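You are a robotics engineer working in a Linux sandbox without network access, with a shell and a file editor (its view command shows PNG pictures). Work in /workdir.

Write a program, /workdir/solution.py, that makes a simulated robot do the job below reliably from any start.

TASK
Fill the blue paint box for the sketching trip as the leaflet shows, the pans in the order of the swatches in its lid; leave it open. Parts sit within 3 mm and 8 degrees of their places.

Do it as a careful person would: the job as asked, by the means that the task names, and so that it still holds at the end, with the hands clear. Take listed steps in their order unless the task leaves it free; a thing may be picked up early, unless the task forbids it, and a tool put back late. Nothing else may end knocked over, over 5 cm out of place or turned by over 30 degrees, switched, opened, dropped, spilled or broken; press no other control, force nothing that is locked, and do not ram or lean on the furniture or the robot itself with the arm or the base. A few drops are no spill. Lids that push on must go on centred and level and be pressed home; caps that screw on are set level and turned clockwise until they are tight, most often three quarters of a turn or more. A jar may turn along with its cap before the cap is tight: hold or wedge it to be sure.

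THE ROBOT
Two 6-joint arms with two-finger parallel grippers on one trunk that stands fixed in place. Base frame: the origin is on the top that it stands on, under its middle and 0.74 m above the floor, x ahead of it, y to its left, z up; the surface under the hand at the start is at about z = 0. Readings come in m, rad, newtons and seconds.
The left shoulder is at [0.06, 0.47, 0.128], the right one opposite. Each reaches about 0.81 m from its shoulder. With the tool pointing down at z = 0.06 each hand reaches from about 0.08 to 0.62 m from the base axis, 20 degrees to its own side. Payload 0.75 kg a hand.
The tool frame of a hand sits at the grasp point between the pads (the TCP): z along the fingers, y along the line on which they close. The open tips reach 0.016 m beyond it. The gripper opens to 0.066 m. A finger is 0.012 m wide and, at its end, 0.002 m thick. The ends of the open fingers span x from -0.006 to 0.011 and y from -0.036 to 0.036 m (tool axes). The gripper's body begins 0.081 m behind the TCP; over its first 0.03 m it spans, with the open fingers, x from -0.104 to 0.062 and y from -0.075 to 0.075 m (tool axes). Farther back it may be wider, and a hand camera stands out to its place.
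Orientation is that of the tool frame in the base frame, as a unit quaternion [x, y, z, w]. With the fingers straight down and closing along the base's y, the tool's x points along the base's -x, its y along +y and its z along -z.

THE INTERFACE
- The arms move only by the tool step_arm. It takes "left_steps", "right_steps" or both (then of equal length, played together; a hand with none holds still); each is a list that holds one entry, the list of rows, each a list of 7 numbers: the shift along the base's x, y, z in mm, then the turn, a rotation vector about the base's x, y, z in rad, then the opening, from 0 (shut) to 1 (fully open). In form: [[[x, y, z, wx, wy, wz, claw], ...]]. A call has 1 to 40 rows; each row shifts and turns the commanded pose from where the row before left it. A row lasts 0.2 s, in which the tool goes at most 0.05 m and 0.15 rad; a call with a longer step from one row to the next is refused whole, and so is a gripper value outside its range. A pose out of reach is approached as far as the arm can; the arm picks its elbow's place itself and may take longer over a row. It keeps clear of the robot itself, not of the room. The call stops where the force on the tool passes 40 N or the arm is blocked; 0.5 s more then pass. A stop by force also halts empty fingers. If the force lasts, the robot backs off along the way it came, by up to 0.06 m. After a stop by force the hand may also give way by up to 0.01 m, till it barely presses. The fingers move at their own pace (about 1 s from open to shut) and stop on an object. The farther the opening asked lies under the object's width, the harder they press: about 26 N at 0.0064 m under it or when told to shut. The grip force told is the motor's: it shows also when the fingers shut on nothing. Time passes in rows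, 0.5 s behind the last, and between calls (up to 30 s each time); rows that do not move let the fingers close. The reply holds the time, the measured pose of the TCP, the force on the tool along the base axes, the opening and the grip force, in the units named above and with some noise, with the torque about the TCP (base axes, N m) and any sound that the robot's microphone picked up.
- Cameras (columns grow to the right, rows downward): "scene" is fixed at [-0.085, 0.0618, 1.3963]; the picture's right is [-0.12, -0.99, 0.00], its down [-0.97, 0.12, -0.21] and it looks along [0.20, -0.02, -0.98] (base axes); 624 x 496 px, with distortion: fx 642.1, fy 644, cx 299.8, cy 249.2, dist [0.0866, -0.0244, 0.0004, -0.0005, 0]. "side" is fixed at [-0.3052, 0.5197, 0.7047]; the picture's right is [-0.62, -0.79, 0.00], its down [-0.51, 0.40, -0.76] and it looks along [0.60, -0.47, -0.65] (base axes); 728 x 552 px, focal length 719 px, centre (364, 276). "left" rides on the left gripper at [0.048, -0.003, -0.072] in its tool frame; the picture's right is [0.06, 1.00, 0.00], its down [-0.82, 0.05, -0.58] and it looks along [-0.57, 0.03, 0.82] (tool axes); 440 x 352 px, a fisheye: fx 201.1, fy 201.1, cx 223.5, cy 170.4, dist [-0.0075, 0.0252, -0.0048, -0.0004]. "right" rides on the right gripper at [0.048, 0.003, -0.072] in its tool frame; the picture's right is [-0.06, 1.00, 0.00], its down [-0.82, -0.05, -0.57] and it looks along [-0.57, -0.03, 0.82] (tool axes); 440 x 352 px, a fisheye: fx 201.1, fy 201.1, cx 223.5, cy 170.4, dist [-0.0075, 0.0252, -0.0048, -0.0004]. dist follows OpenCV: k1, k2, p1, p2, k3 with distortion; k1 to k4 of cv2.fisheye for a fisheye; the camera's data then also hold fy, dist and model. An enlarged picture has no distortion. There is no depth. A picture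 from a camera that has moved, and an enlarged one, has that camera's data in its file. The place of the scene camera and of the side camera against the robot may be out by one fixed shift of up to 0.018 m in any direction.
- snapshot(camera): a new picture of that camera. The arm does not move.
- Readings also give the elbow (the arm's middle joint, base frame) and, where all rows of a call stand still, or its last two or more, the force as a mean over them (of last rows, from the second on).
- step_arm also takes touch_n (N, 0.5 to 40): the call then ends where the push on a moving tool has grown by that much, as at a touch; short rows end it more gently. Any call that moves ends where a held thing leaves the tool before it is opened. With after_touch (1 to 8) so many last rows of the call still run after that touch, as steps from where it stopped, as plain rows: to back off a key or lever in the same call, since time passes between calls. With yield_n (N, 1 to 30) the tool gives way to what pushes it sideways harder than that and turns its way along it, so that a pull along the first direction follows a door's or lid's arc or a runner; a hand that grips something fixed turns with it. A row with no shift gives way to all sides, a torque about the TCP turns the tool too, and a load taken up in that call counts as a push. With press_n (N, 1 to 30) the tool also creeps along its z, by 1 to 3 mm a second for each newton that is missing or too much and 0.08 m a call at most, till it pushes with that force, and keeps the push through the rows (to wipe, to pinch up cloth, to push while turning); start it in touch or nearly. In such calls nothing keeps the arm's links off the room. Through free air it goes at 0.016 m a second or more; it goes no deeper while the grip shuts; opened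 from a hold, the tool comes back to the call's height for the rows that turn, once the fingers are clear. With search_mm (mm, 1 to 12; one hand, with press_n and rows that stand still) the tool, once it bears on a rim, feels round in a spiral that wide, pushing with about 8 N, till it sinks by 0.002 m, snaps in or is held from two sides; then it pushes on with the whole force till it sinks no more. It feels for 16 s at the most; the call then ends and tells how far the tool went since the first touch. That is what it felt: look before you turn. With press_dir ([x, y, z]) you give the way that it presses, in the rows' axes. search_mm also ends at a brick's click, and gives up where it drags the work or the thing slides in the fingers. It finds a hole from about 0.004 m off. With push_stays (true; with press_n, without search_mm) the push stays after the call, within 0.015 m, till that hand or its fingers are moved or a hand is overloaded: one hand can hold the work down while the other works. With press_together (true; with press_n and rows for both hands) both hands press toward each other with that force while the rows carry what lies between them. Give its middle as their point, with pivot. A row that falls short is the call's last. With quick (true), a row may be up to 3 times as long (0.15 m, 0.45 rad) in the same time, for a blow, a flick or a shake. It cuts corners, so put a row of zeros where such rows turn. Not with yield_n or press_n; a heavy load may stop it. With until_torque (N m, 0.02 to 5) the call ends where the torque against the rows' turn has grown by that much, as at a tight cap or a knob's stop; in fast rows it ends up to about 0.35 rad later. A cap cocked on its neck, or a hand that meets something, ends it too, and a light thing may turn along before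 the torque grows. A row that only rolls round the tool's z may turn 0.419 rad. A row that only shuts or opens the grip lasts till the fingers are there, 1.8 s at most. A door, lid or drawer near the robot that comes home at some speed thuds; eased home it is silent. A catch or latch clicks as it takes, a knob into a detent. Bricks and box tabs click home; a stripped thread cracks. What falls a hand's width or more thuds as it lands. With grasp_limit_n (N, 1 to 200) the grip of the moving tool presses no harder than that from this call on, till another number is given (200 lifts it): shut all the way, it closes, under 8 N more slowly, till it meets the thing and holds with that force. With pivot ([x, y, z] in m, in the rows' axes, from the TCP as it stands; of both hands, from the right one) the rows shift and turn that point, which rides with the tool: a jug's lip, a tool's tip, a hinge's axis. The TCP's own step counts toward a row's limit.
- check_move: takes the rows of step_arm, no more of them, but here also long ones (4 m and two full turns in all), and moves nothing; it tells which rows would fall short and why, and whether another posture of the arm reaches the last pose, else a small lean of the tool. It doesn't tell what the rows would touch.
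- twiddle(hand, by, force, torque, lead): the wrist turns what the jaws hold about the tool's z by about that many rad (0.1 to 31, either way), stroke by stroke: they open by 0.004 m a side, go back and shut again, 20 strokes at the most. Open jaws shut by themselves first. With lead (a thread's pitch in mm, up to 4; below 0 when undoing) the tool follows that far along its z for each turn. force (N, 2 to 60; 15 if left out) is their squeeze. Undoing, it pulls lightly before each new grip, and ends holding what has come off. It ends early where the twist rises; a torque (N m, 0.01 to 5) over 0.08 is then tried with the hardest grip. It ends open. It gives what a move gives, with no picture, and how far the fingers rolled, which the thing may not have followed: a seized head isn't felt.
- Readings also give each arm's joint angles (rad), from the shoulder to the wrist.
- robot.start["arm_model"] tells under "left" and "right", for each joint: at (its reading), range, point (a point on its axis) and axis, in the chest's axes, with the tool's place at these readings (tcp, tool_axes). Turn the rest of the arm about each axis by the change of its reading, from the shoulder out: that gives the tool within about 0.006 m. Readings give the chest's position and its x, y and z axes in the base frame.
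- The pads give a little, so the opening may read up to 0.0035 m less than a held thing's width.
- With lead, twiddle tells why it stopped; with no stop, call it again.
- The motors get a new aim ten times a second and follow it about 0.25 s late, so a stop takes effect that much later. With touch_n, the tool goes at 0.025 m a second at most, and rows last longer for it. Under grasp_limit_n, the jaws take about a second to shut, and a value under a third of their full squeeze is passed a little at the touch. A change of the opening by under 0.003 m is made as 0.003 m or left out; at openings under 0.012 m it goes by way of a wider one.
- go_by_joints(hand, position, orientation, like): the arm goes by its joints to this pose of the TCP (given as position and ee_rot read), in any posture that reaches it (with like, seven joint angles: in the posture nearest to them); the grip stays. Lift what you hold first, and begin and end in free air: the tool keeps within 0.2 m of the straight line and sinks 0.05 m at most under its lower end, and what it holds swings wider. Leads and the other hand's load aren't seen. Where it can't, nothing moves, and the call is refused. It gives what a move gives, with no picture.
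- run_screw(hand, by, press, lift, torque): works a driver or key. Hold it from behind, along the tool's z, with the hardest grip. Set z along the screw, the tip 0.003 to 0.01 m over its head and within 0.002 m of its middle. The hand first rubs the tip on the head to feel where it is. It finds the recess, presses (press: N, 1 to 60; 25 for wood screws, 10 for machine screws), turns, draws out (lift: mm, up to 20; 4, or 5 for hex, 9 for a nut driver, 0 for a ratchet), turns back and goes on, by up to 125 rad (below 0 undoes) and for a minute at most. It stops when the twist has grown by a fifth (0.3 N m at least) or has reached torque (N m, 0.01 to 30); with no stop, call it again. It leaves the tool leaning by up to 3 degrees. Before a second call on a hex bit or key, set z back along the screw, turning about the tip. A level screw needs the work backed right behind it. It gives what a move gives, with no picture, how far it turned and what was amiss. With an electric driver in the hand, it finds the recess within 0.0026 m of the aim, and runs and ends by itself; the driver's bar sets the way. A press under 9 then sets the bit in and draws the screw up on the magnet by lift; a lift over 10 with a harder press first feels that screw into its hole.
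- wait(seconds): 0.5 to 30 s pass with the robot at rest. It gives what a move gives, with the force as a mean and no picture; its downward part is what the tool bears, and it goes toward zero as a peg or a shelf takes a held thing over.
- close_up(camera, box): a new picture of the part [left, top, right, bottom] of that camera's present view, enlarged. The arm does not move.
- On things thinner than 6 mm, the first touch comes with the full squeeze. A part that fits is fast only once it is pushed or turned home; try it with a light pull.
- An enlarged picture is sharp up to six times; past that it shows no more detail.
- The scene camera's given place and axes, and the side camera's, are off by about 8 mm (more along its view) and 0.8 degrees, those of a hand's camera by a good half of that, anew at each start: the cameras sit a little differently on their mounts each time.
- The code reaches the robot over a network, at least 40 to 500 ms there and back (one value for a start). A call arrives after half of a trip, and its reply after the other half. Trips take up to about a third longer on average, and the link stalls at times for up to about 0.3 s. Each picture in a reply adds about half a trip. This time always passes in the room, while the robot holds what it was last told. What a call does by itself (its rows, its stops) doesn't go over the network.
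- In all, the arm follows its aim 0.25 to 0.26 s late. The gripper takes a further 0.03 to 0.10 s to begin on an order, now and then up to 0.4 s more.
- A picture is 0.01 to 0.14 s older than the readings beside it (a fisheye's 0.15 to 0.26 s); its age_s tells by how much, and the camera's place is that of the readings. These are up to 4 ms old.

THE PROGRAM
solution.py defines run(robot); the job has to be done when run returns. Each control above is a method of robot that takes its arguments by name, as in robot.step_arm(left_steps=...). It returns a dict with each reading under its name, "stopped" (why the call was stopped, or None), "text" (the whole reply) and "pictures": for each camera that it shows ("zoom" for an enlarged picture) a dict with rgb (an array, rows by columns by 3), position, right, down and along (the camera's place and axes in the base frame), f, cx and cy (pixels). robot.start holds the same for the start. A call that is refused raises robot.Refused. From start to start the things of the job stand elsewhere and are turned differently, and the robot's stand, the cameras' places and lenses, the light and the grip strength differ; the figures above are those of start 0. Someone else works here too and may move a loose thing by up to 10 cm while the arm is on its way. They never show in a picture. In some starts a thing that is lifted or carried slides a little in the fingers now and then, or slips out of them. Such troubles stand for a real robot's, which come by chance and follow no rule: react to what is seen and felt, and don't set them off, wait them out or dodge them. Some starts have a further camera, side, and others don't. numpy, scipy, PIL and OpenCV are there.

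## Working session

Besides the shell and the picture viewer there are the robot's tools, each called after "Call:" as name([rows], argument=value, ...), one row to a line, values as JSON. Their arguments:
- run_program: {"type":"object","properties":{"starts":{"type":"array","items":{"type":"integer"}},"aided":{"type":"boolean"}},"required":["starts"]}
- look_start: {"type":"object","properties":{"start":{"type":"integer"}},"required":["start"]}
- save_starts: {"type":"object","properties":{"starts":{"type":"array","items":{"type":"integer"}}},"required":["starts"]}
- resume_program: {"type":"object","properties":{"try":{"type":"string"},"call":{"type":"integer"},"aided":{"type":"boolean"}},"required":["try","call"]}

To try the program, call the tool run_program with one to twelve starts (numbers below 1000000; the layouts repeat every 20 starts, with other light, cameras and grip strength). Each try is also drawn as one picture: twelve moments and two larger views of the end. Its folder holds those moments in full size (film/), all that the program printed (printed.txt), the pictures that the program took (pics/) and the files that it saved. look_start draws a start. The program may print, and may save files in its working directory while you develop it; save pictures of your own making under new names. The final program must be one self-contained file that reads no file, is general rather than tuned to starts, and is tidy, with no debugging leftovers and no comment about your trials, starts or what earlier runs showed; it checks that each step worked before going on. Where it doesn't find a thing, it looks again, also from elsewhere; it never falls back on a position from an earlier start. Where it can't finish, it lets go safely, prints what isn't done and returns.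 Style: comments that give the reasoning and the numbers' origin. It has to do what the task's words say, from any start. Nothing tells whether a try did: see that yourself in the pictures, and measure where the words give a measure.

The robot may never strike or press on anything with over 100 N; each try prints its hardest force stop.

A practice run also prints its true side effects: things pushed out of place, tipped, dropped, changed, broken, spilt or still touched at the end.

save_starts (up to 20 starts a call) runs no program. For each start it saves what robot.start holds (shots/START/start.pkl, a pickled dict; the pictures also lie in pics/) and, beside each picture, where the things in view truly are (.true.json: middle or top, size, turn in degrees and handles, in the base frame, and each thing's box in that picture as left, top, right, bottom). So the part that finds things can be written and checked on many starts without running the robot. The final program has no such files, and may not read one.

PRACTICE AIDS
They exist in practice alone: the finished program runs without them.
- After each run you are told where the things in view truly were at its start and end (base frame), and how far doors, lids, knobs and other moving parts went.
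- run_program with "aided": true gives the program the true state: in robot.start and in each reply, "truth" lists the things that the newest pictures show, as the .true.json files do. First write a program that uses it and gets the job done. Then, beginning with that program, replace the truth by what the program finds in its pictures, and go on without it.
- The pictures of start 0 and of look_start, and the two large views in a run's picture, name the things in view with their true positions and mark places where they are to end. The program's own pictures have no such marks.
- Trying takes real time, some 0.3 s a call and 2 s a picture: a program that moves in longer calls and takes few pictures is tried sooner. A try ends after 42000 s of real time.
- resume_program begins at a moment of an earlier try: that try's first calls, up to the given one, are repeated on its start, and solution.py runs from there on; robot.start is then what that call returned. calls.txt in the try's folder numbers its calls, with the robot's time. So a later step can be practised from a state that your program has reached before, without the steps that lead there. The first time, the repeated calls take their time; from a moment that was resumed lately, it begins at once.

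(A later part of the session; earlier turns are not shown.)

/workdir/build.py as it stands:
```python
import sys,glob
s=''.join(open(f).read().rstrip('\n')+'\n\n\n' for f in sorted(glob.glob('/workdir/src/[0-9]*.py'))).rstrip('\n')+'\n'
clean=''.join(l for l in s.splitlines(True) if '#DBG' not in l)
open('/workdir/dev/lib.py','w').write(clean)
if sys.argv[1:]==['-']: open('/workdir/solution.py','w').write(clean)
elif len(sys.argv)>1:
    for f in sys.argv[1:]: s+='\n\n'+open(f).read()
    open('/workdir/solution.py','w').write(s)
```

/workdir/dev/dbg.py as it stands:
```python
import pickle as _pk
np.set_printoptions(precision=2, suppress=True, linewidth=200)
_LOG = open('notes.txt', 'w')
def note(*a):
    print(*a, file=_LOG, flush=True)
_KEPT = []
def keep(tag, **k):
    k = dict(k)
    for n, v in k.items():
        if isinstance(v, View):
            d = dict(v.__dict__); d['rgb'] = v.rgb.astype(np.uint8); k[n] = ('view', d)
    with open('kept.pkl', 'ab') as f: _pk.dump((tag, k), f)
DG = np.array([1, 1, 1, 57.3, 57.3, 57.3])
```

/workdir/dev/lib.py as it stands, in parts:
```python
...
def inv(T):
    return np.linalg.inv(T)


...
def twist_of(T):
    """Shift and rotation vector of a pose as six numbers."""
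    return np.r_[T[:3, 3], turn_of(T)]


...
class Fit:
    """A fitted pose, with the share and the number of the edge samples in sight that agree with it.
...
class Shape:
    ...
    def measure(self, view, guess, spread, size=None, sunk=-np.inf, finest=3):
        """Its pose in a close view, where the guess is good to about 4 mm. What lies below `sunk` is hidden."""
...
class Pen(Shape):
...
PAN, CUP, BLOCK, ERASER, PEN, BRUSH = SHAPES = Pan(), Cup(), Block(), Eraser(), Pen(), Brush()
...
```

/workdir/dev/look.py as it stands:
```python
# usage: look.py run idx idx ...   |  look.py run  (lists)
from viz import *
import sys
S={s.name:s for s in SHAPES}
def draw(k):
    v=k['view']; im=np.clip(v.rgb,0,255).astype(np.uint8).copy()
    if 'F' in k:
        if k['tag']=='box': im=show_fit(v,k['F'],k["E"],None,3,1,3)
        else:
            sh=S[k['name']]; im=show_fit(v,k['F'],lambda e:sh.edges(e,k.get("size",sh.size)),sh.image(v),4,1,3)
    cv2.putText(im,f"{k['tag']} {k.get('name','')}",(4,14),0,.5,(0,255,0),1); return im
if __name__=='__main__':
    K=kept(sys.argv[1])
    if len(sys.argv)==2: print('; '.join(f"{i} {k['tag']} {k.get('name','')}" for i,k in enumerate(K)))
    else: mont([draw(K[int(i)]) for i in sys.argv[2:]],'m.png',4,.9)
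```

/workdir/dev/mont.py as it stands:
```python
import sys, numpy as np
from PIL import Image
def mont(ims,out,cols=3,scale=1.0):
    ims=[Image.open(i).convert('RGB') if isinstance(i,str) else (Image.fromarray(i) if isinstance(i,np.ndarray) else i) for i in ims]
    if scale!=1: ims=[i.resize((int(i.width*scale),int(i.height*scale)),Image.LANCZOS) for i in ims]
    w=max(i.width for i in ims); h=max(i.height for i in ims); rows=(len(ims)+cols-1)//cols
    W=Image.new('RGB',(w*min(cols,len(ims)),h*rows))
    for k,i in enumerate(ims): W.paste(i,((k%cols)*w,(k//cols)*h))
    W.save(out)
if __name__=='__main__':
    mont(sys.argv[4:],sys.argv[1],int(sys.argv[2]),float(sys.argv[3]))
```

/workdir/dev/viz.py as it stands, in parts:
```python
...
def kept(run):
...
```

```bash
cd /workdir/dev; cat > t56.py <<'EOF'
from viz import *
import sys,glob
np.set_printoptions(precision=1, suppress=True, linewidth=200)
S={s.name:s for s in SHAPES}; DG=np.array([1,1,1,57.3,57.3,57.3])
for f in sorted(glob.glob(f'../runs/{sys.argv[1]}_start*')):
    run=f.split('/')[-1]; K=kept(run)
    for i,k in enumerate(K):
        if k['tag']=='hold' and k['name']=='eraser' and K[i-1]['tag']=='box':
            sh=ERASER; fit=sh.measure(k['view'],k['T'],[3,3,3,.06,.06,.04],k['size'],sh.depth)
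            print(run[9:],i,round(fit.share,2),fit.count,twist_of(inv(k['T'])@fit.pose)*DG,'was',twist_of(inv(k['T'])@k['F'])*DG, K[i+1]['tag'])
EOF
python3 t56.py 016
```

```text
0 111 0.69 49 [-0.9 -0.3  0.2 -0.3  6.2  0.1] was [  1.6  -0.3   0.4  -1.  -11.5  -0.2] seated
1 105 0.69 49 [-1.   0.2  0.4  0.5  2.3  0.4] was [  0.8   0.2   1.   -0.6 -12.3  -0.3] seated
12 98 0.92 65 [ 0.1 -0.2  0.4  0.3  0.1  0. ] was [ 0.1 -0.2  0.4  0.6  0.1 -0. ] seated
5 103 0.9 81 [-0.2 -0.3  0.5  0.2  0.5  0.1] was [-0.2 -0.3  0.5  0.2  0.5  0.1] hold
5 106 0.9 63 [ 0.1  0.2  1.5  0.6 -1.6 -0.1] was [-0.1  0.2  1.6  0.3 -0.7 -0.1] seated
6 109 0.68 48 [-1.8  0.2  2.2 -0.2  2.1  0.3] was [  0.5  -0.9   2.3  -7.9 -13.   -3.6] hold
6 112 0.72 51 [ 0.  -0.3  1.6  2.2  1.9 -0.2] was [ 0.7 -0.2  1.5  3.  -2.1  0.1] seated
6 117 0.77 55 [-0.2  0.3  0.6  1.  -0.4  0.2] was [-0.2  0.4  0.7  1.4 -0.3  0.4] box
6 119 0.79 56 [-0.   0.   0.5 -1.  -0.7 -0.1] was [ 0.   0.1  0.7 -0.7 -1.4  0.1] seated
7 101 0.82 58 [-1.7 -0.6  0.7 -1.9  3.7 -1.2] was [  0.8  -0.9   1.   -5.1 -14.1  -2.4] hold
7 104 0.68 48 [ 0.3  0.  -0.2  1.7  1.2 -1.2] was [  1.8   0.8   0.6   7.5 -11.8   1.4] hold
7 107 0.69 49 [-0.5 -0.1 -0.6 -2.8  2.6 -1.1] was [  0.9   0.2   0.8  -0.9 -11.5   0.2] inspect
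7 111 0.76 54 [-1.5  0.4  0.4  1.1  1.6  1. ] was [  1.1   0.2   0.3  -0.7 -14.8  -0.3] seated
8 122 0.72 51 [-0.8  0.2  0.2 -1.   3.2 -1.1] was [  1.3   0.5   1.8   0.1 -17.   -0.2] seated
9 113 0.77 55 [-0.6 -0.3 -0.1 -1.5  1.3 -0.9] was [  0.9  -0.1   0.6  -1.2 -11.6  -0.5] seated
```

```bash
cd /workdir; python3 build.py dev/dbg.py; cp -r src dev/src_017
```

```text
(no output)
```

Call:
run_program(starts=[2,3,4,10,11,13,14,15,16,17,18,19], aided=true)

```text
start 2: the program ran to its end; ended at 1035 s after 629 calls; force stops 0; side effects: none; picture: runs/017_start2/film.png
truly, at the start (base frame, m): blue paint box middle [0.319, -0.024, 0.008], turned -90.0 degrees; large yellow paint pan middle [0.274, 0.19, 0.006], turned 109.0 degrees; large orange paint pan middle [0.183, 0.025, 0.006], turned 116.0 degrees; large red paint pan middle [0.206, 0.106, 0.006], turned 75.0 degrees; large pink paint pan middle [0.354, 0.26, 0.006], turned 119.0 degrees; large purple paint pan middle [0.469, 0.181, 0.006], turned -90.0 degrees; large blue paint pan middle [0.509, 0.292, 0.006], turned 70.0 degrees; large teal paint pan middle [0.422, 0.127, 0.006], turned -6.0 degrees; large green paint pan middle [0.061, 0.227, 0.006], turned 82.0 degrees; large beige paint pan middle [0.346, 0.169, 0.006], turned -173.0 degrees; large brown paint pan middle [0.147, 0.208, 0.006], turned 180.0 degrees; large grey paint pan middle [0.394, 0.327, 0.006], turned 100.0 degrees; large black paint pan middle [0.268, 0.129, 0.006], turned 167.0 degrees; little water cup middle [0.412, -0.415, 0.011], turned -87.0 degrees; little water cup middle [0.414, -0.183, 0.011], turned -97.0 degrees; blotting block middle [0.111, -0.056, 0.01], turned -169.0 degrees
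truly, at the end (base frame, m): blue paint box middle [0.317, -0.015, 0.008], turned -92.0 degrees; large yellow paint pan middle [0.37, 0.073, 0.018], turned -92.0 degrees; large orange paint pan middle [0.369, 0.049, 0.018], turned -92.0 degrees; large red paint pan middle [0.369, 0.025, 0.018], turned -92.0 degrees; large pink paint pan middle [0.368, 0.001, 0.018], turned -92.0 degrees; large purple paint pan middle [0.367, -0.023, 0.018], turned 88.0 degrees; large blue paint pan middle [0.367, -0.047, 0.018], turned 89.0 degrees; large teal paint pan middle [0.322, 0.075, 0.018], turned 88.0 degrees; large green paint pan middle [0.321, 0.051, 0.018], turned -92.0 degrees; large beige paint pan middle [0.321, 0.027, 0.018], turned 88.0 degrees; large brown paint pan middle [0.32, 0.003, 0.018], turned 88.0 degrees; large grey paint pan middle [0.32, -0.021, 0.018], turned -92.0 degrees; large black paint pan middle [0.319, -0.045, 0.018], turned -92.0 degrees; little water cup middle [0.363, -0.097, 0.017], turned -178.0 degrees; little water cup middle [0.319, -0.096, 0.017], turned -128.0 degrees; blotting block middle [0.268, -0.067, 0.018], turned -92.0 degrees
The paint box is filled.

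start 3: the program ran to its end; ended at 1102 s after 676 calls; force stops 0; side effects: none; picture: runs/017_start3/film.png
truly, at the start (base frame, m): blue paint box middle [0.31, 0.042, 0.008], turned -89.0 degrees; large yellow paint pan middle [0.248, -0.123, 0.006], turned 30.0 degrees; large orange paint pan middle [0.307, 0.362, 0.006], turned 64.0 degrees; large red paint pan middle [0.235, 0.225, 0.006], turned -135.0 degrees; large pink paint pan middle [0.292, 0.434, 0.006], turned -178.0 degrees; large purple paint pan middle [0.389, 0.214, 0.006], turned -55.0 degrees; large blue paint pan middle [0.456, 0.207, 0.006], turned -22.0 degrees; large teal paint pan middle [0.422, 0.295, 0.006], turned 85.0 degrees; large green paint pan middle [0.491, 0.366, 0.006], turned 63.0 degrees; large beige paint pan middle [0.362, 0.505, 0.006], turned 48.0 degrees; large brown paint pan middle [0.399, 0.454, 0.006], turned -141.0 degrees; large grey paint pan middle [0.303, 0.308, 0.006], turned -28.0 degrees; large black paint pan middle [0.192, 0.075, 0.006], turned -155.0 degrees; little water cup middle [0.087, -0.122, 0.011], turned -71.0 degrees; little water cup middle [0.11, -0.001, 0.011], turned 38.0 degrees; blotting block middle [0.411, -0.115, 0.01], turned -69.0 degrees
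truly, at the end (base frame, m): blue paint box middle [0.303, 0.052, 0.008], turned -91.0 degrees; large yellow paint pan middle [0.354, 0.141, 0.018], turned -91.0 degrees; large orange paint pan middle [0.354, 0.117, 0.018], turned -91.0 degrees; large red paint pan middle [0.353, 0.093, 0.018], turned 89.0 degrees; large pink paint pan middle [0.353, 0.069, 0.018], turned 89.0 degrees; large purple paint pan middle [0.353, 0.045, 0.018], turned 89.0 degrees; large blue paint pan middle [0.353, 0.022, 0.018], turned 89.0 degrees; large teal paint pan middle [0.306, 0.142, 0.018], turned -91.0 degrees; large green paint pan middle [0.306, 0.118, 0.018], turned -91.0 degrees; large beige paint pan middle [0.306, 0.094, 0.018], turned -91.0 degrees; large brown paint pan middle [0.305, 0.07, 0.018], turned 89.0 degrees; large grey paint pan middle [0.305, 0.046, 0.018], turned 89.0 degrees; large black paint pan middle [0.305, 0.022, 0.018], turned 89.0 degrees; little water cup middle [0.35, -0.029, 0.017], turned -161.0 degrees; little water cup middle [0.306, -0.028, 0.017], turned 69.0 degrees; blotting block middle [0.255, -0.002, 0.018], turned 89.0 degrees
The paint box is filled.

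start 4: the program ran to its end; ended at 1023 s after 651 calls; force stops 0; side effects: none; picture: runs/017_start4/film.png
truly, at the start (base frame, m): blue paint box middle [0.31, -0.04, 0.008], turned -90.0 degrees; large yellow paint pan middle [0.391, 0.127, 0.006], turned 63.0 degrees; large orange paint pan middle [0.494, 0.149, 0.006], turned -106.0 degrees; large red paint pan middle [0.083, 0.111, 0.006], turned 67.0 degrees; large pink paint pan middle [0.551, 0.215, 0.006], turned 155.0 degrees; large purple paint pan middle [0.375, 0.412, 0.006], turned -124.0 degrees; large blue paint pan middle [0.426, 0.235, 0.006], turned 114.0 degrees; large teal paint pan middle [0.126, 0.329, 0.006], turned -126.0 degrees; large green paint pan middle [0.366, 0.216, 0.006], turned -144.0 degrees; large beige paint pan middle [0.302, 0.22, 0.006], turned -140.0 degrees; large brown paint pan middle [0.272, 0.318, 0.006], turned 54.0 degrees; large grey paint pan middle [0.173, 0.042, 0.006], turned 170.0 degrees; large black paint pan middle [0.323, 0.31, 0.006], turned -159.0 degrees; little water cup middle [0.461, -0.209, 0.011], turned -51.0 degrees; little water cup middle [0.09, -0.074, 0.011], turned -86.0 degrees; blotting block middle [0.359, -0.38, 0.01], turned -40.0 degrees
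truly, at the end (base frame, m): blue paint box middle [0.303, -0.028, 0.008], turned -89.0 degrees; large yellow paint pan middle [0.352, 0.062, 0.018], turned -89.0 degrees; large orange paint pan middle [0.352, 0.038, 0.018], turned 91.0 degrees; large red paint pan middle [0.352, 0.014, 0.018], turned 91.0 degrees; large pink paint pan middle [0.353, -0.01, 0.018], turned 91.0 degrees; large purple paint pan middle [0.353, -0.034, 0.018], turned -89.0 degrees; large blue paint pan middle [0.353, -0.057, 0.018], turned 91.0 degrees; large teal paint pan middle [0.303, 0.062, 0.018], turned 90.0 degrees; large green paint pan middle [0.304, 0.038, 0.018], turned 91.0 degrees; large beige paint pan middle [0.304, 0.014, 0.018], turned 91.0 degrees; large brown paint pan middle [0.305, -0.01, 0.018], turned -89.0 degrees; large grey paint pan middle [0.305, -0.034, 0.018], turned -89.0 degrees; large black paint pan middle [0.306, -0.058, 0.018], turned 91.0 degrees; little water cup middle [0.352, -0.107, 0.017], turned -137.0 degrees; little water cup middle [0.309, -0.108, 0.017], turned -85.0 degrees; blotting block middle [0.255, -0.083, 0.018], turned 91.0 degrees
The paint box is filled.

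start 10: the program ran to its end; ended at 1120 s after 654 calls; force stops 0; side effects: none; picture: runs/017_start10/film.png
truly, at the start (base frame, m): blue paint box middle [0.312, -0.056, 0.008], turned -91.0 degrees; large yellow paint pan middle [0.304, 0.175, 0.006], turned -159.0 degrees; large orange paint pan middle [0.203, 0.381, 0.006], turned 59.0 degrees; large red paint pan middle [0.408, 0.214, 0.006], turned 75.0 degrees; large pink paint pan middle [0.141, -0.077, 0.006], turned 24.0 degrees; large purple paint pan middle [0.165, 0.044, 0.006], turned -125.0 degrees; large blue paint pan middle [0.412, 0.157, 0.006], turned 110.0 degrees; large teal paint pan middle [0.227, 0.095, 0.006], turned -110.0 degrees; large green paint pan middle [0.303, 0.228, 0.006], turned -133.0 degrees; large beige paint pan middle [0.234, 0.21, 0.006], turned 70.0 degrees; large brown paint pan middle [0.356, 0.318, 0.006], turned -113.0 degrees; large grey paint pan middle [0.267, 0.323, 0.006], turned -162.0 degrees; large black paint pan middle [0.145, 0.215, 0.006], turned -94.0 degrees; little water cup middle [0.274, -0.426, 0.011], turned -108.0 degrees; little water cup middle [0.185, -0.143, 0.011], turned 91.0 degrees; blotting block middle [0.402, -0.229, 0.01], turned 133.0 degrees
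truly, at the end (base frame, m): blue paint box middle [0.303, -0.055, 0.008], turned -94.0 degrees; large yellow paint pan middle [0.358, 0.031, 0.018], turned 86.0 degrees; large orange paint pan middle [0.357, 0.007, 0.018], turned -94.0 degrees; large red paint pan middle [0.356, -0.017, 0.018], turned -94.0 degrees; large pink paint pan middle [0.354, -0.041, 0.018], turned -93.0 degrees; large purple paint pan middle [0.353, -0.064, 0.018], turned 87.0 degrees; large blue paint pan middle [0.351, -0.088, 0.018], turned 86.0 degrees; large teal paint pan middle [0.311, 0.034, 0.018], turned 86.0 degrees; large green paint pan middle [0.309, 0.01, 0.018], turned 86.0 degrees; large beige paint pan middle [0.308, -0.014, 0.018], turned -94.0 degrees; large brown paint pan middle [0.306, -0.038, 0.018], turned 86.0 degrees; large grey paint pan middle [0.305, -0.062, 0.018], turned -94.0 degrees; large black paint pan middle [0.303, -0.085, 0.018], turned 86.0 degrees; little water cup middle [0.346, -0.138, 0.017], turned 162.0 degrees; little water cup middle [0.301, -0.136, 0.017], turned 57.0 degrees; blotting block middle [0.252, -0.106, 0.018], turned -94.0 degrees
paint pan 7: it isn't where it was seen
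eraser: it isn't seen in its pocket
The paint box is filled.

start 11: the program ran to its end; ended at 904 s after 631 calls; force stops 0; side effects: none; picture: runs/017_start11/film.png
truly, at the start (base frame, m): blue paint box middle [0.31, 0.06, 0.008], turned -90.0 degrees; large yellow paint pan middle [0.253, 0.333, 0.006], turned 174.0 degrees; large orange paint pan middle [0.333, 0.248, 0.006], turned 103.0 degrees; large red paint pan middle [0.475, 0.26, 0.006], turned -93.0 degrees; large pink paint pan middle [0.25, 0.283, 0.006], turned -49.0 degrees; large purple paint pan middle [0.181, 0.156, 0.006], turned 65.0 degrees; large blue paint pan middle [0.333, 0.375, 0.006], turned -27.0 degrees; large teal paint pan middle [0.128, 0.202, 0.006], turned 111.0 degrees; large green paint pan middle [0.468, 0.38, 0.006], turned -25.0 degrees; large beige paint pan middle [0.249, 0.215, 0.006], turned 179.0 degrees; large brown paint pan middle [0.473, 0.187, 0.006], turned 159.0 degrees; large grey paint pan middle [0.4, 0.249, 0.006], turned 81.0 degrees; large black paint pan middle [0.426, 0.206, 0.006], turned -7.0 degrees; little water cup middle [0.506, -0.221, 0.011], turned 91.0 degrees; little water cup middle [0.251, -0.272, 0.011], turned 5.0 degrees; blotting block middle [0.227, -0.096, 0.01], turned 99.0 degrees
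truly, at the end (base frame, m): blue paint box middle [0.304, 0.068, 0.008], turned -90.0 degrees; large yellow paint pan middle [0.355, 0.157, 0.018], turned -90.0 degrees; large orange paint pan middle [0.355, 0.133, 0.018], turned -90.0 degrees; large red paint pan middle [0.355, 0.109, 0.018], turned 89.0 degrees; large pink paint pan middle [0.355, 0.085, 0.018], turned 89.0 degrees; large purple paint pan middle [0.354, 0.061, 0.018], turned -91.0 degrees; large blue paint pan middle [0.354, 0.038, 0.018], turned 90.0 degrees; large teal paint pan middle [0.307, 0.157, 0.018], turned -90.0 degrees; large green paint pan middle [0.307, 0.134, 0.018], turned 89.0 degrees; large beige paint pan middle [0.306, 0.11, 0.018], turned 90.0 degrees; large brown paint pan middle [0.306, 0.085, 0.018], turned 90.0 degrees; large grey paint pan middle [0.307, 0.061, 0.018], turned -90.0 degrees; large black paint pan middle [0.306, 0.038, 0.018], turned 90.0 degrees; little water cup middle [0.308, -0.013, 0.017], turned 61.0 degrees; little water cup middle [0.352, -0.012, 0.017], turned -83.0 degrees; blotting block middle [0.257, 0.014, 0.018], turned -90.0 degrees
paint pan 10: it lies where no hand can take it
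The paint box is filled.

start 13: the program ran to its end; ended at 1319 s after 723 calls; force stops 0; side effects: none; picture: runs/017_start13/film.png
truly, at the start (base frame, m): blue paint box middle [0.183, -0.033, 0.008], turned -103.0 degrees; large yellow paint pan middle [0.139, 0.27, 0.006], turned -106.0 degrees; large orange paint pan middle [0.172, 0.153, 0.006], turned -130.0 degrees; large red paint pan middle [0.359, 0.095, 0.006], turned 140.0 degrees; large pink paint pan middle [0.314, 0.277, 0.006], turned 20.0 degrees; large purple paint pan middle [0.361, 0.366, 0.006], turned 66.0 degrees; large blue paint pan middle [0.061, 0.304, 0.006], turned 158.0 degrees; large teal paint pan middle [0.106, 0.173, 0.006], turned 164.0 degrees; large green paint pan middle [0.276, 0.38, 0.006], turned -41.0 degrees; large beige paint pan middle [0.258, 0.249, 0.006], turned 99.0 degrees; large brown paint pan middle [0.042, 0.248, 0.006], turned -69.0 degrees; large grey paint pan middle [0.366, 0.175, 0.006], turned -101.0 degrees; large black paint pan middle [0.246, 0.135, 0.006], turned 7.0 degrees; little water cup middle [0.027, -0.21, 0.011], turned -7.0 degrees; little water cup middle [0.009, -0.285, 0.011], turned 127.0 degrees; blotting block middle [0.264, -0.356, 0.01], turned 110.0 degrees
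truly, at the end (base frame, m): blue paint box middle [0.18, -0.033, 0.008], turned -104.0 degrees; large yellow paint pan middle [0.25, 0.043, 0.018], turned 76.0 degrees; large orange paint pan middle [0.245, 0.02, 0.018], turned 76.0 degrees; large red paint pan middle [0.239, -0.004, 0.018], turned -104.0 degrees; large pink paint pan middle [0.233, -0.027, 0.018], turned -103.0 degrees; large purple paint pan middle [0.228, -0.05, 0.018], turned -103.0 degrees; large blue paint pan middle [0.222, -0.073, 0.018], turned -104.0 degrees; large teal paint pan middle [0.204, 0.054, 0.018], turned -104.0 degrees; large green paint pan middle [0.198, 0.031, 0.018], turned 76.0 degrees; large beige paint pan middle [0.193, 0.007, 0.018], turned -104.0 degrees; large brown paint pan middle [0.187, -0.016, 0.018], turned 76.0 degrees; large grey paint pan middle [0.181, -0.039, 0.018], turned 76.0 degrees; large black paint pan middle [0.176, -0.062, 0.018], turned -104.0 degrees; little water cup middle [0.165, -0.112, 0.017], turned -59.0 degrees; little water cup middle [0.209, -0.122, 0.017], turned 23.0 degrees; blotting block middle [0.122, -0.074, 0.018], turned 76.0 degrees
water cup 2: it isn't seen in the fingers
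water cup 2: it isn't where it was seen
water cup 2: it isn't where it was seen
brush: it doesn't lie in its groove
The paint box is filled.

start 14: the program ran to its end; ended at 1019 s after 650 calls; force stops 0; side effects: none; picture: runs/017_start14/film.png
truly, at the start (base frame, m): blue paint box middle [0.213, -0.006, 0.008], turned -88.0 degrees; large yellow paint pan middle [0.194, 0.384, 0.006], turned 51.0 degrees; large orange paint pan middle [0.084, 0.01, 0.006], turned -12.0 degrees; large red paint pan middle [0.34, 0.123, 0.006], turned -99.0 degrees; large pink paint pan middle [0.37, 0.195, 0.006], turned 34.0 degrees; large purple paint pan middle [0.199, 0.236, 0.006], turned -12.0 degrees; large blue paint pan middle [0.221, 0.154, 0.006], turned 153.0 degrees; large teal paint pan middle [0.072, 0.092, 0.006], turned -122.0 degrees; large green paint pan middle [0.323, 0.255, 0.006], turned -175.0 degrees; large beige paint pan middle [0.319, 0.206, 0.006], turned -121.0 degrees; large brown paint pan middle [0.064, 0.274, 0.006], turned -1.0 degrees; large grey paint pan middle [0.401, 0.381, 0.006], turned 151.0 degrees; large black paint pan middle [0.164, 0.313, 0.006], turned 157.0 degrees; little water cup middle [-0.031, -0.2, 0.011], turned -71.0 degrees; little water cup middle [0.346, -0.238, 0.011], turned -71.0 degrees; blotting block middle [-0.016, -0.106, 0.01], turned 43.0 degrees
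truly, at the end (base frame, m): blue paint box middle [0.21, 0.01, 0.008], turned -90.0 degrees; large yellow paint pan middle [0.261, 0.099, 0.018], turned -90.0 degrees; large orange paint pan middle [0.261, 0.075, 0.018], turned -90.0 degrees; large red paint pan middle [0.261, 0.051, 0.018], turned 90.0 degrees; large pink paint pan middle [0.261, 0.027, 0.018], turned -90.0 degrees; large purple paint pan middle [0.26, 0.003, 0.018], turned 90.0 degrees; large blue paint pan middle [0.261, -0.021, 0.018], turned -90.0 degrees; large teal paint pan middle [0.212, 0.099, 0.018], turned 90.0 degrees; large green paint pan middle [0.213, 0.075, 0.018], turned 90.0 degrees; large beige paint pan middle [0.213, 0.051, 0.018], turned 90.0 degrees; large brown paint pan middle [0.213, 0.028, 0.018], turned -90.0 degrees; large grey paint pan middle [0.212, 0.003, 0.018], turned 90.0 degrees; large black paint pan middle [0.213, -0.021, 0.018], turned -90.0 degrees; little water cup middle [0.215, -0.071, 0.017], turned -101.0 degrees; little water cup middle [0.259, -0.071, 0.017], turned -162.0 degrees; blotting block middle [0.163, -0.044, 0.018], turned -90.0 degrees
water cup 2: it isn't where it was seen
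The paint box is filled.

start 15: the program ran to its end; ended at 1008 s after 590 calls; force stops 0; side effects: none; picture: runs/017_start15/film.png
truly, at the start (base frame, m): blue paint box middle [0.211, -0.021, 0.008], turned -87.0 degrees; large yellow paint pan middle [0.425, 0.274, 0.006], turned 97.0 degrees; large orange paint pan middle [0.187, 0.15, 0.006], turned -58.0 degrees; large red paint pan middle [0.369, 0.381, 0.006], turned -69.0 degrees; large pink paint pan middle [0.149, 0.285, 0.006], turned -34.0 degrees; large purple paint pan middle [0.11, 0.172, 0.006], turned 6.0 degrees; large blue paint pan middle [0.32, 0.329, 0.006], turned -128.0 degrees; large teal paint pan middle [-0.029, 0.19, 0.006], turned 169.0 degrees; large green paint pan middle [0.161, 0.353, 0.006], turned 13.0 degrees; large beige paint pan middle [0.09, 0.027, 0.006], turned -74.0 degrees; large brown paint pan middle [0.4, 0.139, 0.006], turned -10.0 degrees; large grey paint pan middle [0.357, 0.212, 0.006], turned 77.0 degrees; large black paint pan middle [0.313, 0.15, 0.006], turned 168.0 degrees; little water cup middle [0.358, -0.199, 0.011], turned -171.0 degrees; little water cup middle [0.064, -0.11, 0.011], turned 131.0 degrees; blotting block middle [0.137, -0.281, 0.01], turned 2.0 degrees
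truly, at the end (base frame, m): blue paint box middle [0.209, -0.005, 0.008], turned -86.0 degrees; large yellow paint pan middle [0.253, 0.088, 0.018], turned -86.0 degrees; large orange paint pan middle [0.255, 0.064, 0.018], turned 94.0 degrees; large red paint pan middle [0.256, 0.04, 0.018], turned 94.0 degrees; large pink paint pan middle [0.258, 0.016, 0.018], turned 94.0 degrees; large purple paint pan middle [0.26, -0.008, 0.018], turned -86.0 degrees; large blue paint pan middle [0.261, -0.031, 0.018], turned 94.0 degrees; large teal paint pan middle [0.205, 0.085, 0.018], turned -86.0 degrees; large green paint pan middle [0.207, 0.061, 0.018], turned -86.0 degrees; large beige paint pan middle [0.208, 0.037, 0.018], turned -86.0 degrees; large brown paint pan middle [0.21, 0.013, 0.018], turned 94.0 degrees; large grey paint pan middle [0.212, -0.011, 0.018], turned -86.0 degrees; large black paint pan middle [0.214, -0.035, 0.018], turned -86.0 degrees; little water cup middle [0.263, -0.081, 0.017], turned 106.0 degrees; little water cup middle [0.218, -0.085, 0.017], turned 137.0 degrees; blotting block middle [0.165, -0.063, 0.018], turned -86.0 degrees
The paint box is filled.

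start 16: the program ran to its end; ended at 922 s after 637 calls; force stops 0; side effects: none; picture: runs/017_start16/film.png
truly, at the start (base frame, m): blue paint box middle [0.288, -0.041, 0.008], turned -95.0 degrees; large yellow paint pan middle [0.356, 0.25, 0.006], turned -8.0 degrees; large orange paint pan middle [0.283, 0.367, 0.006], turned -177.0 degrees; large red paint pan middle [0.404, 0.385, 0.006], turned 12.0 degrees; large pink paint pan middle [0.38, 0.123, 0.006], turned -15.0 degrees; large purple paint pan middle [0.252, 0.219, 0.006], turned 112.0 degrees; large blue paint pan middle [0.212, 0.38, 0.006], turned 115.0 degrees; large teal paint pan middle [0.335, 0.158, 0.006], turned 91.0 degrees; large green paint pan middle [0.231, 0.128, 0.006], turned -42.0 degrees; large beige paint pan middle [0.451, 0.248, 0.006], turned 138.0 degrees; large brown paint pan middle [0.12, 0.317, 0.006], turned -95.0 degrees; large grey paint pan middle [0.281, 0.271, 0.006], turned 30.0 degrees; large black paint pan middle [0.431, 0.187, 0.006], turned 124.0 degrees; little water cup middle [0.479, -0.366, 0.011], turned 162.0 degrees; little water cup middle [0.224, -0.392, 0.011], turned 60.0 degrees; blotting block middle [0.403, -0.214, 0.01], turned 68.0 degrees
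truly, at the end (base frame, m): blue paint box middle [0.283, -0.031, 0.008], turned -96.0 degrees; large yellow paint pan middle [0.343, 0.052, 0.018], turned 84.0 degrees; large orange paint pan middle [0.341, 0.029, 0.018], turned 84.0 degrees; large red paint pan middle [0.338, 0.005, 0.018], turned -96.0 degrees; large pink paint pan middle [0.335, -0.019, 0.018], turned -96.0 degrees; large purple paint pan middle [0.333, -0.043, 0.018], turned -96.0 degrees; large blue paint pan middle [0.33, -0.066, 0.018], turned -96.0 degrees; large teal paint pan middle [0.295, 0.058, 0.018], turned -96.0 degrees; large green paint pan middle [0.293, 0.034, 0.018], turned 83.0 degrees; large beige paint pan middle [0.29, 0.01, 0.018], turned -96.0 degrees; large brown paint pan middle [0.288, -0.014, 0.018], turned 84.0 degrees; large grey paint pan middle [0.285, -0.037, 0.018], turned -96.0 degrees; large black paint pan middle [0.282, -0.062, 0.018], turned -96.0 degrees; little water cup middle [0.279, -0.11, 0.017], turned 127.0 degrees; little water cup middle [0.323, -0.115, 0.017], turned -37.0 degrees; blotting block middle [0.229, -0.08, 0.018], turned -97.0 degrees
paint pan 6: it isn't where it was seen
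The paint box is filled.

start 17: the program ran to its end; ended at 1022 s after 639 calls; force stops 0; side effects: none; picture: runs/017_start17/film.png
truly, at the start (base frame, m): blue paint box middle [0.231, -0.045, 0.008], turned -91.0 degrees; large yellow paint pan middle [0.389, 0.199, 0.006], turned -17.0 degrees; large orange paint pan middle [0.435, 0.337, 0.006], turned 132.0 degrees; large red paint pan middle [0.136, 0.202, 0.006], turned 149.0 degrees; large pink paint pan middle [0.255, 0.23, 0.006], turned -116.0 degrees; large purple paint pan middle [0.289, 0.375, 0.006], turned 92.0 degrees; large blue paint pan middle [0.336, 0.253, 0.006], turned 130.0 degrees; large teal paint pan middle [0.485, 0.294, 0.006], turned 14.0 degrees; large green paint pan middle [0.271, 0.307, 0.006], turned 143.0 degrees; large beige paint pan middle [0.191, 0.106, 0.006], turned 85.0 degrees; large brown paint pan middle [0.444, 0.145, 0.006], turned 2.0 degrees; large grey paint pan middle [0.347, 0.143, 0.006], turned -48.0 degrees; large black paint pan middle [0.338, 0.319, 0.006], turned -52.0 degrees; little water cup middle [0.256, -0.399, 0.011], turned -106.0 degrees; little water cup middle [0.41, -0.394, 0.011], turned 171.0 degrees; blotting block middle [0.454, -0.308, 0.01], turned 149.0 degrees
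truly, at the end (base frame, m): blue paint box middle [0.226, -0.025, 0.008], turned -92.0 degrees; large yellow paint pan middle [0.279, 0.062, 0.018], turned 88.0 degrees; large orange paint pan middle [0.278, 0.038, 0.018], turned -92.0 degrees; large red paint pan middle [0.278, 0.014, 0.018], turned -92.0 degrees; large pink paint pan middle [0.276, -0.01, 0.018], turned 88.0 degrees; large purple paint pan middle [0.276, -0.034, 0.018], turned -92.0 degrees; large blue paint pan middle [0.275, -0.057, 0.018], turned -92.0 degrees; large teal paint pan middle [0.231, 0.064, 0.018], turned -92.0 degrees; large green paint pan middle [0.231, 0.04, 0.018], turned -92.0 degrees; large beige paint pan middle [0.23, 0.016, 0.018], turned -92.0 degrees; large brown paint pan middle [0.229, -0.008, 0.018], turned -92.0 degrees; large grey paint pan middle [0.228, -0.031, 0.018], turned -92.0 degrees; large black paint pan middle [0.227, -0.056, 0.018], turned -92.0 degrees; little water cup middle [0.227, -0.105, 0.017], turned -137.0 degrees; little water cup middle [0.271, -0.106, 0.017], turned 79.0 degrees; blotting block middle [0.177, -0.077, 0.018], turned -92.0 degrees
The paint box is filled.

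start 18: the program ran to its end; ended at 7322 s after 3207 calls; force stops 22, the hardest at 43 N; side effects: none; picture: runs/017_start18/film.png
truly, at the start (base frame, m): blue paint box middle [0.309, -0.054, 0.008], turned -93.0 degrees; large yellow paint pan middle [0.27, 0.194, 0.006], turned 116.0 degrees; large orange paint pan middle [0.466, 0.079, 0.006], turned -93.0 degrees; large red paint pan middle [0.324, 0.173, 0.006], turned -73.0 degrees; large pink paint pan middle [0.412, 0.216, 0.006], turned 152.0 degrees; large purple paint pan middle [0.174, -0.033, 0.006], turned 94.0 degrees; large blue paint pan middle [0.484, 0.12, 0.006], turned -117.0 degrees; large teal paint pan middle [0.39, 0.284, 0.006], turned -63.0 degrees; large green paint pan middle [0.289, 0.347, 0.006], turned 163.0 degrees; large beige paint pan middle [0.474, 0.214, 0.006], turned -56.0 degrees; large brown paint pan middle [0.196, 0.125, 0.006], turned 41.0 degrees; large grey paint pan middle [0.128, 0.238, 0.006], turned 19.0 degrees; large black paint pan middle [0.53, 0.253, 0.006], turned -80.0 degrees; little water cup middle [0.516, -0.4, 0.011], turned 63.0 degrees; little water cup middle [0.441, -0.281, 0.011], turned -161.0 degrees; blotting block middle [0.264, -0.403, 0.01], turned -126.0 degrees
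truly, at the end (base frame, m): blue paint box middle [0.304, -0.051, 0.008], turned -93.0 degrees; large yellow paint pan middle [0.359, 0.036, 0.018], turned -92.0 degrees; large orange paint pan middle [0.357, 0.012, 0.018], turned 88.0 degrees; large red paint pan middle [0.357, -0.011, 0.018], turned 87.0 degrees; large pink paint pan middle [0.355, -0.036, 0.018], turned -92.0 degrees; large purple paint pan middle [0.354, -0.06, 0.018], turned -92.0 degrees; large blue paint pan middle [0.353, -0.083, 0.018], turned 88.0 degrees; large teal paint pan middle [0.311, 0.039, 0.018], turned 87.0 degrees; large green paint pan middle [0.309, 0.015, 0.018], turned -93.0 degrees; large beige paint pan middle [0.325, -0.004, 0.023], turned 103.0 degrees; large brown paint pan middle [0.319, -0.034, 0.022], turned -93.0 degrees; large grey paint pan middle [0.19, 0.016, 0.006], turned -135.0 degrees; large black paint pan middle [0.249, -0.138, 0.017], turned -93.0 degrees; little water cup middle [0.516, -0.4, 0.011], turned 63.0 degrees; little water cup middle [0.306, -0.131, 0.017], turned 11.0 degrees; blotting block middle [0.254, -0.103, 0.018], turned 88.0 degrees
: the paint box can't be seen
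brush: it can't be found
brush: it can't be found
brush: it can't be found
brush: it can't be found
brush: it lies where no hand can take it
brush: it lies where no hand can take it
paint pan 3: the right arm was stopped: stopped in row 18 (right hand): the arm was blocked; the commanded pose is now the measured one
paint pan 3: it can't be found
paint pan 3: it can't be found
paint pan 3: it can't be found
paint pan 3: it can't be found
paint pan 3: it can't be found
paint pan 3: it can't be found
paint pan 3: it can't be found
paint pan 4: it can't be found
paint pan 4: it can't be found
paint pan 4: it can't be found
paint pan 4: it can't be found
paint pan 4: it can't be found
paint pan 4: it can't be found
paint pan 4: it can't be found
paint pan 9: the fingers don't get down to it
paint pan 9: it isn't where it was seen
paint pan 9: it isn't where it was seen
paint pan 9: it isn't where it was seen
paint pan 9: it isn't where it was seen
paint pan 9: the right arm was stopped: stopped in row 4 (right hand): the force on the tool passed its limit at 40 N (the readings are from after the stop); the commanded pose is now the measured one
paint pan 9: it lies where no hand can take it
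paint pan 9: it lies where no hand can take it
paint pan 10: the fingers don't get down to it
paint pan 10: it isn't where it was seen
paint pan 10: it lies where no hand can take it
paint pan 10: it lies where no hand can take it
paint pan 10: it lies where no hand can take it
paint pan 10: it isn't where it was seen
paint pan 10: the right arm was stopped: stopped in row 23 (left hand): the force on the tool passed its limit at 40 N (the readings are from after the stop); the commanded pose is now the measured one
paint pan 11: the right arm was stopped: stopped in row 4 (right hand): the force on the tool passed its limit at 40 N (the readings are from after the stop) (forearm on the other arm); the commanded pose is now the measured one
paint pan 11: the right arm was stopped: stopped in row 4 (right hand): the force on the tool passed its limit at 40 N (the readings are from after the stop); the commanded pose is now the measured one
paint pan 11: it isn't where it was seen
paint pan 11: the fingers don't get down to it
paint pan 11: it lies where no hand can take it
paint pan 11: it lies where no hand can take it
Not in place: paint pan 3, paint pan 4, paint pan 9, paint pan 10, paint pan 11, paint pan 12, water cup 1, eraser, pen, brush

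start 19: the program ran to its end; ended at 1260 s after 890 calls; force stops 0; side effects: none; picture: runs/017_start19/film.png
truly, at the start (base frame, m): blue paint box middle [0.26, 0.01, 0.008], turned -90.0 degrees; large yellow paint pan middle [0.141, 0.273, 0.006], turned 79.0 degrees; large orange paint pan middle [0.368, 0.197, 0.006], turned -79.0 degrees; large red paint pan middle [0.068, 0.234, 0.006], turned -165.0 degrees; large pink paint pan middle [0.231, 0.239, 0.006], turned 117.0 degrees; large purple paint pan middle [0.243, 0.305, 0.006], turned -157.0 degrees; large blue paint pan middle [0.426, 0.234, 0.006], turned 73.0 degrees; large teal paint pan middle [0.17, 0.178, 0.006], turned 117.0 degrees; large green paint pan middle [0.135, 0.026, 0.006], turned -24.0 degrees; large beige paint pan middle [0.17, 0.321, 0.006], turned 140.0 degrees; large brown paint pan middle [0.32, 0.198, 0.006], turned -4.0 degrees; large grey paint pan middle [0.376, 0.304, 0.006], turned -161.0 degrees; large black paint pan middle [0.125, 0.134, 0.006], turned 89.0 degrees; little water cup middle [0.389, -0.149, 0.011], turned -176.0 degrees; little water cup middle [0.405, -0.23, 0.011], turned 54.0 degrees; blotting block middle [0.125, -0.114, 0.01], turned -171.0 degrees
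truly, at the end (base frame, m): blue paint box middle [0.257, 0.022, 0.008], turned -92.0 degrees; large yellow paint pan middle [0.309, 0.11, 0.018], turned -92.0 degrees; large orange paint pan middle [0.308, 0.086, 0.018], turned 88.0 degrees; large red paint pan middle [0.307, 0.062, 0.018], turned 88.0 degrees; large pink paint pan middle [0.307, 0.038, 0.018], turned -92.0 degrees; large purple paint pan middle [0.306, 0.015, 0.018], turned 88.0 degrees; large blue paint pan middle [0.306, -0.01, 0.018], turned -92.0 degrees; large teal paint pan middle [0.261, 0.112, 0.018], turned -92.0 degrees; large green paint pan middle [0.26, 0.088, 0.018], turned 88.0 degrees; large beige paint pan middle [0.26, 0.064, 0.018], turned -92.0 degrees; large brown paint pan middle [0.259, 0.04, 0.018], turned 88.0 degrees; large grey paint pan middle [0.258, 0.016, 0.018], turned 89.0 degrees; large black paint pan middle [0.258, -0.008, 0.018], turned -92.0 degrees; little water cup middle [0.258, -0.059, 0.017], turned 152.0 degrees; little water cup middle [0.303, -0.059, 0.017], turned -38.0 degrees; blotting block middle [0.208, -0.03, 0.018], turned 88.0 degrees
paint pan 2: it isn't where it was seen
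brush: it doesn't lie in its groove
brush: it doesn't lie in its groove
brush: it doesn't lie in its groove
brush: it doesn't lie in its groove
brush: it doesn't lie in its groove
brush: it doesn't lie in its groove
The paint box is filled.
```

```bash
cd /workdir/dev
python3 sm.py 017_start18 | cut -c1-260 | head -14; grep -n "^paint pan 9" ../runs/017_start18/notes.txt | head -3
```

```text
== 017_start18
   P4 l I box0.97/327[-3.47, -2.63, 0.58]
   P5 r insp0.1 TROUBLE it isn't where it was seen
   P6 l hold1.0[0.74, -0.19, -2.09, 0.04, -1.2, -0.26] I I
   P9 l I I
   P11 l I box0.96/330[-3.27, -3.46, 0.78]
   P12 l I box0.99/373[-3.16, -4.11, 0.7] TROUBLE the left arm was stopped: stopped in row 18 (left ha r
   P12 TROUBLE the left arm was stopped: stopped in row 2 (left han
   P12 r insp0.27 TROUBLE it isn't where it was seen
   P12 l insp0.1 TROUBLE it isn't where it was seen
   P12 r insp0.22 TROUBLE it isn't where it was seen
   P12 TROUBLE the left arm was stopped: stopped in row 2 (left han
   P12 r insp0.0 TROUBLE it isn't where it was seen
   P12 TROUBLE the left arm was stopped: stopped in row 2 (left han
236:paint pan 9
2242:paint pan 9
2252:paint pan 9
```

```bash
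cd /workdir/dev; n=$(grep -n "^paint pan 12" ../runs/017_start18/notes.txt | head -1 | cut -d: -f1); sed -n "$n,$((n+34))p" ../runs/017_start18/notes.txt | cut -c1-200; head -12 ../runs/017_start18/printed.txt | cut -c1-220; ls ../runs/017_start18; grep -n -i "stop" ../runs/017_start18/calls.txt | head -3
```

```text
paint pan 12
   match paint pan 12 [0.03] 0
   plan left 1.96  [-0.   0.   6.3  0.   0.   0. ]
   inspect 1.0 90 [ 1.64  3.46 -0.56  0.05 -0.11  2.26]
   match paint pan 12 [0.04] 0
   take miss [-0.31  0.34  1.06]
   grip 29.2
   way 1.0 180 (-1, -1)
   hold 1.0 90 [-0.42  0.32  0.22 -0.05 -0.2  -0.33] 29.2
   box 0.97 335 [-0.   -0.7   0.85 -0.14 -0.07  0.  ]
      above [-3.1  -3.33] 6.2 11.9 yaw -0.1 tip 14.6
      dip [-2.88 -2.51] -1.4 4.4 yaw 0.13 tip 7.1
      slide [0.22 1.  ] -3.2 1.8 yaw 0.45 tip 4.9
      slide [4.22 5.24] -2.2 1.8 yaw 0.23 tip 5.5
      level [-0.39  1.41] 0.1 0.2 yaw -0.38 tip 6.0
   hold 1.0 90 [-0.08  0.45  0.02  0.17 -0.02 -0.07] 29.2
      check [-0.4   1.45] 0.0 0.2 yaw -0.41 tip 6.0
   way 0.82 180 (-1, -1)
   hold 1.0 90 [ 0.08  0.29 -0.04 -0.01 -0.11 -0.05] 29.2
   box 0.99 373 [-3.16 -4.11  0.7  -0.19 -0.08 -0.89]
TROUBLE the left arm was stopped: stopped in row 18 (left hand): the force on the tool passed its limit at 40 N (the readings are from after the stop); the commanded pose is now the measured one
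   plan right 1.96  [0.  0.  6.3 0.  0.  0. ]
   at [271.56 -81.99  61.15] 29.2 860.9
paint pan 12
TROUBLE the left arm was stopped: stopped in row 2 (left hand): the force on the tool passed its limit at 40 N (the readings are from after the stop); the commanded pose is now the measured one
paint pan 12
find_box 0.55 396 [291.96 -45.75  17.02   0.    -0.    -1.66]
   find pan 0.82 [ 238.99 -130.99] 88 [41. 35. 29.]
   find pan 0.81 [ 277.39 -126.19] 170 [40. 34. 30.]
   find pan 0.9 [ 369.39 -113.39] 160 [102.  94.  85.]
   find pan 0.92 [ 332.59 -112.59] 88 [76. 70. 63.]
   find pan 0.91 [377.39 -94.99] 155 [104.  96.  87.]
   find pan 0.91 [262.99 -86.99] 77 [66. 61. 55.]
   find pan 1.02 [229.39 -55.79] 52 [73. 67. 60.]
   find pan 0.94 [374.99  26.61] 165 [91. 83. 73.]
paint pan 5: it isn't where it was seen
paint pan 12: the left arm was stopped: stopped in row 18 (left hand): the force on the tool passed its limit at 40 N (the readings are from after the stop); the commanded pose is now the measured one
paint pan 12: the left arm was stopped: stopped in row 18 (left hand): the force on the tool passed its limit at 40 N (the readings are from after the stop); the commanded pose is now the measured one
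paint pan 12: the left arm was stopped: stopped in row 2 (left hand): the force on the tool passed its limit at 40 N (the readings are from after the stop); the commanded pose is now the measured one
paint pan 12: it isn't where it was seen
paint pan 12: it isn't where it was seen
paint pan 12: it isn't where it was seen
paint pan 12: the left arm was stopped: stopped in row 2 (left hand): the force on the tool passed its limit at 40 N (the readings are from after the stop) (hand on the other arm); the commanded pose is now the measured 
paint pan 12: it isn't where it was seen
paint pan 12: the left arm was stopped: stopped in row 2 (left hand): the force on the tool passed its limit at 40 N (the readings are from after the stop) (hand on the other arm); the commanded pose is now the measured 
water cup 1: it isn't seen in its pocket
water cup 1: the right arm was stopped: stopped in row 13 (right hand): the force on the tool passed its limit at 40 N (the readings are from after the stop) (hand on the other arm); the commanded pose is now the measure
calls.txt
film
film.png
kept.pkl
notes.txt
pics
printed.txt
solution.py
```

```bash
cd /workdir/dev; grep -c . ../runs/017_start18/calls.txt; awk '$0 ~ /84[0-9]\.[0-9] s|85[0-9]\.[0-9] s|86[0-5]\.[0-9] s/' ../runs/017_start18/calls.txt | cut -c1-170 | head -40; head -3 ../runs/017_start18/calls.txt | cut -c1-200; python3 - <<EOF
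from look import *
K=kept('017_start18')
i=[j for j,k in enumerate(K) if k['tag']=='trouble'][0]; print(i,[k['tag'] for k in K[i-6:i+4]])
s=[k for k in K[i:] if k['tag']=='trouble scene'][0]
mont([draw(k) for k in (K[i-3],K[i-1],K[i],s)],'m.png',4,.9)
EOF
```

```text
3207
468 840.1 s wait
469 840.4 s close_up
470 843.5 s step_arm
471 844.9 s wait
472 845.1 s close_up
473 845.6 s close_up
474 850.1 s step_arm
475 851.4 s wait
476 851.7 s snapshot
477 852.9 s step_arm
478 854.9 s step_arm
479 856.5 s step_arm
480 860.9 s step_arm
481 862.1 s step_arm
482 863.4 s wait
483 864.6 s step_arm
484 865.9 s wait
958 1840.5 s close_up
959 1843.0 s close_up
960 1845.5 s close_up
961 1847.9 s close_up
962 1850.3 s close_up
963 1852.8 s close_up
964 1855.3 s close_up
965 1857.8 s close_up
966 1860.3 s close_up
967 1862.8 s close_up
968 1865.4 s close_up
1416 2841.1 s step_arm
1417 2842.4 s wait
1418 2842.7 s close_up
1419 2852.6 s step_arm
1420 2853.6 s step_arm
1421 2854.9 s wait
1422 2855.2 s close_up
1423 2857.8 s step_arm
1424 2863.0 s step_arm
1425 2864.3 s wait
1426 2864.6 s close_up
1823 3840.0 s close_up
1 2.7 s step_arm
2 6.5 s step_arm
3 6.8 s snapshot
81 ['inspect', 'hold', 'box', 'hold', 'hold', 'box', 'trouble', 'trouble scene', 'inspect', 'trouble scene']
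```

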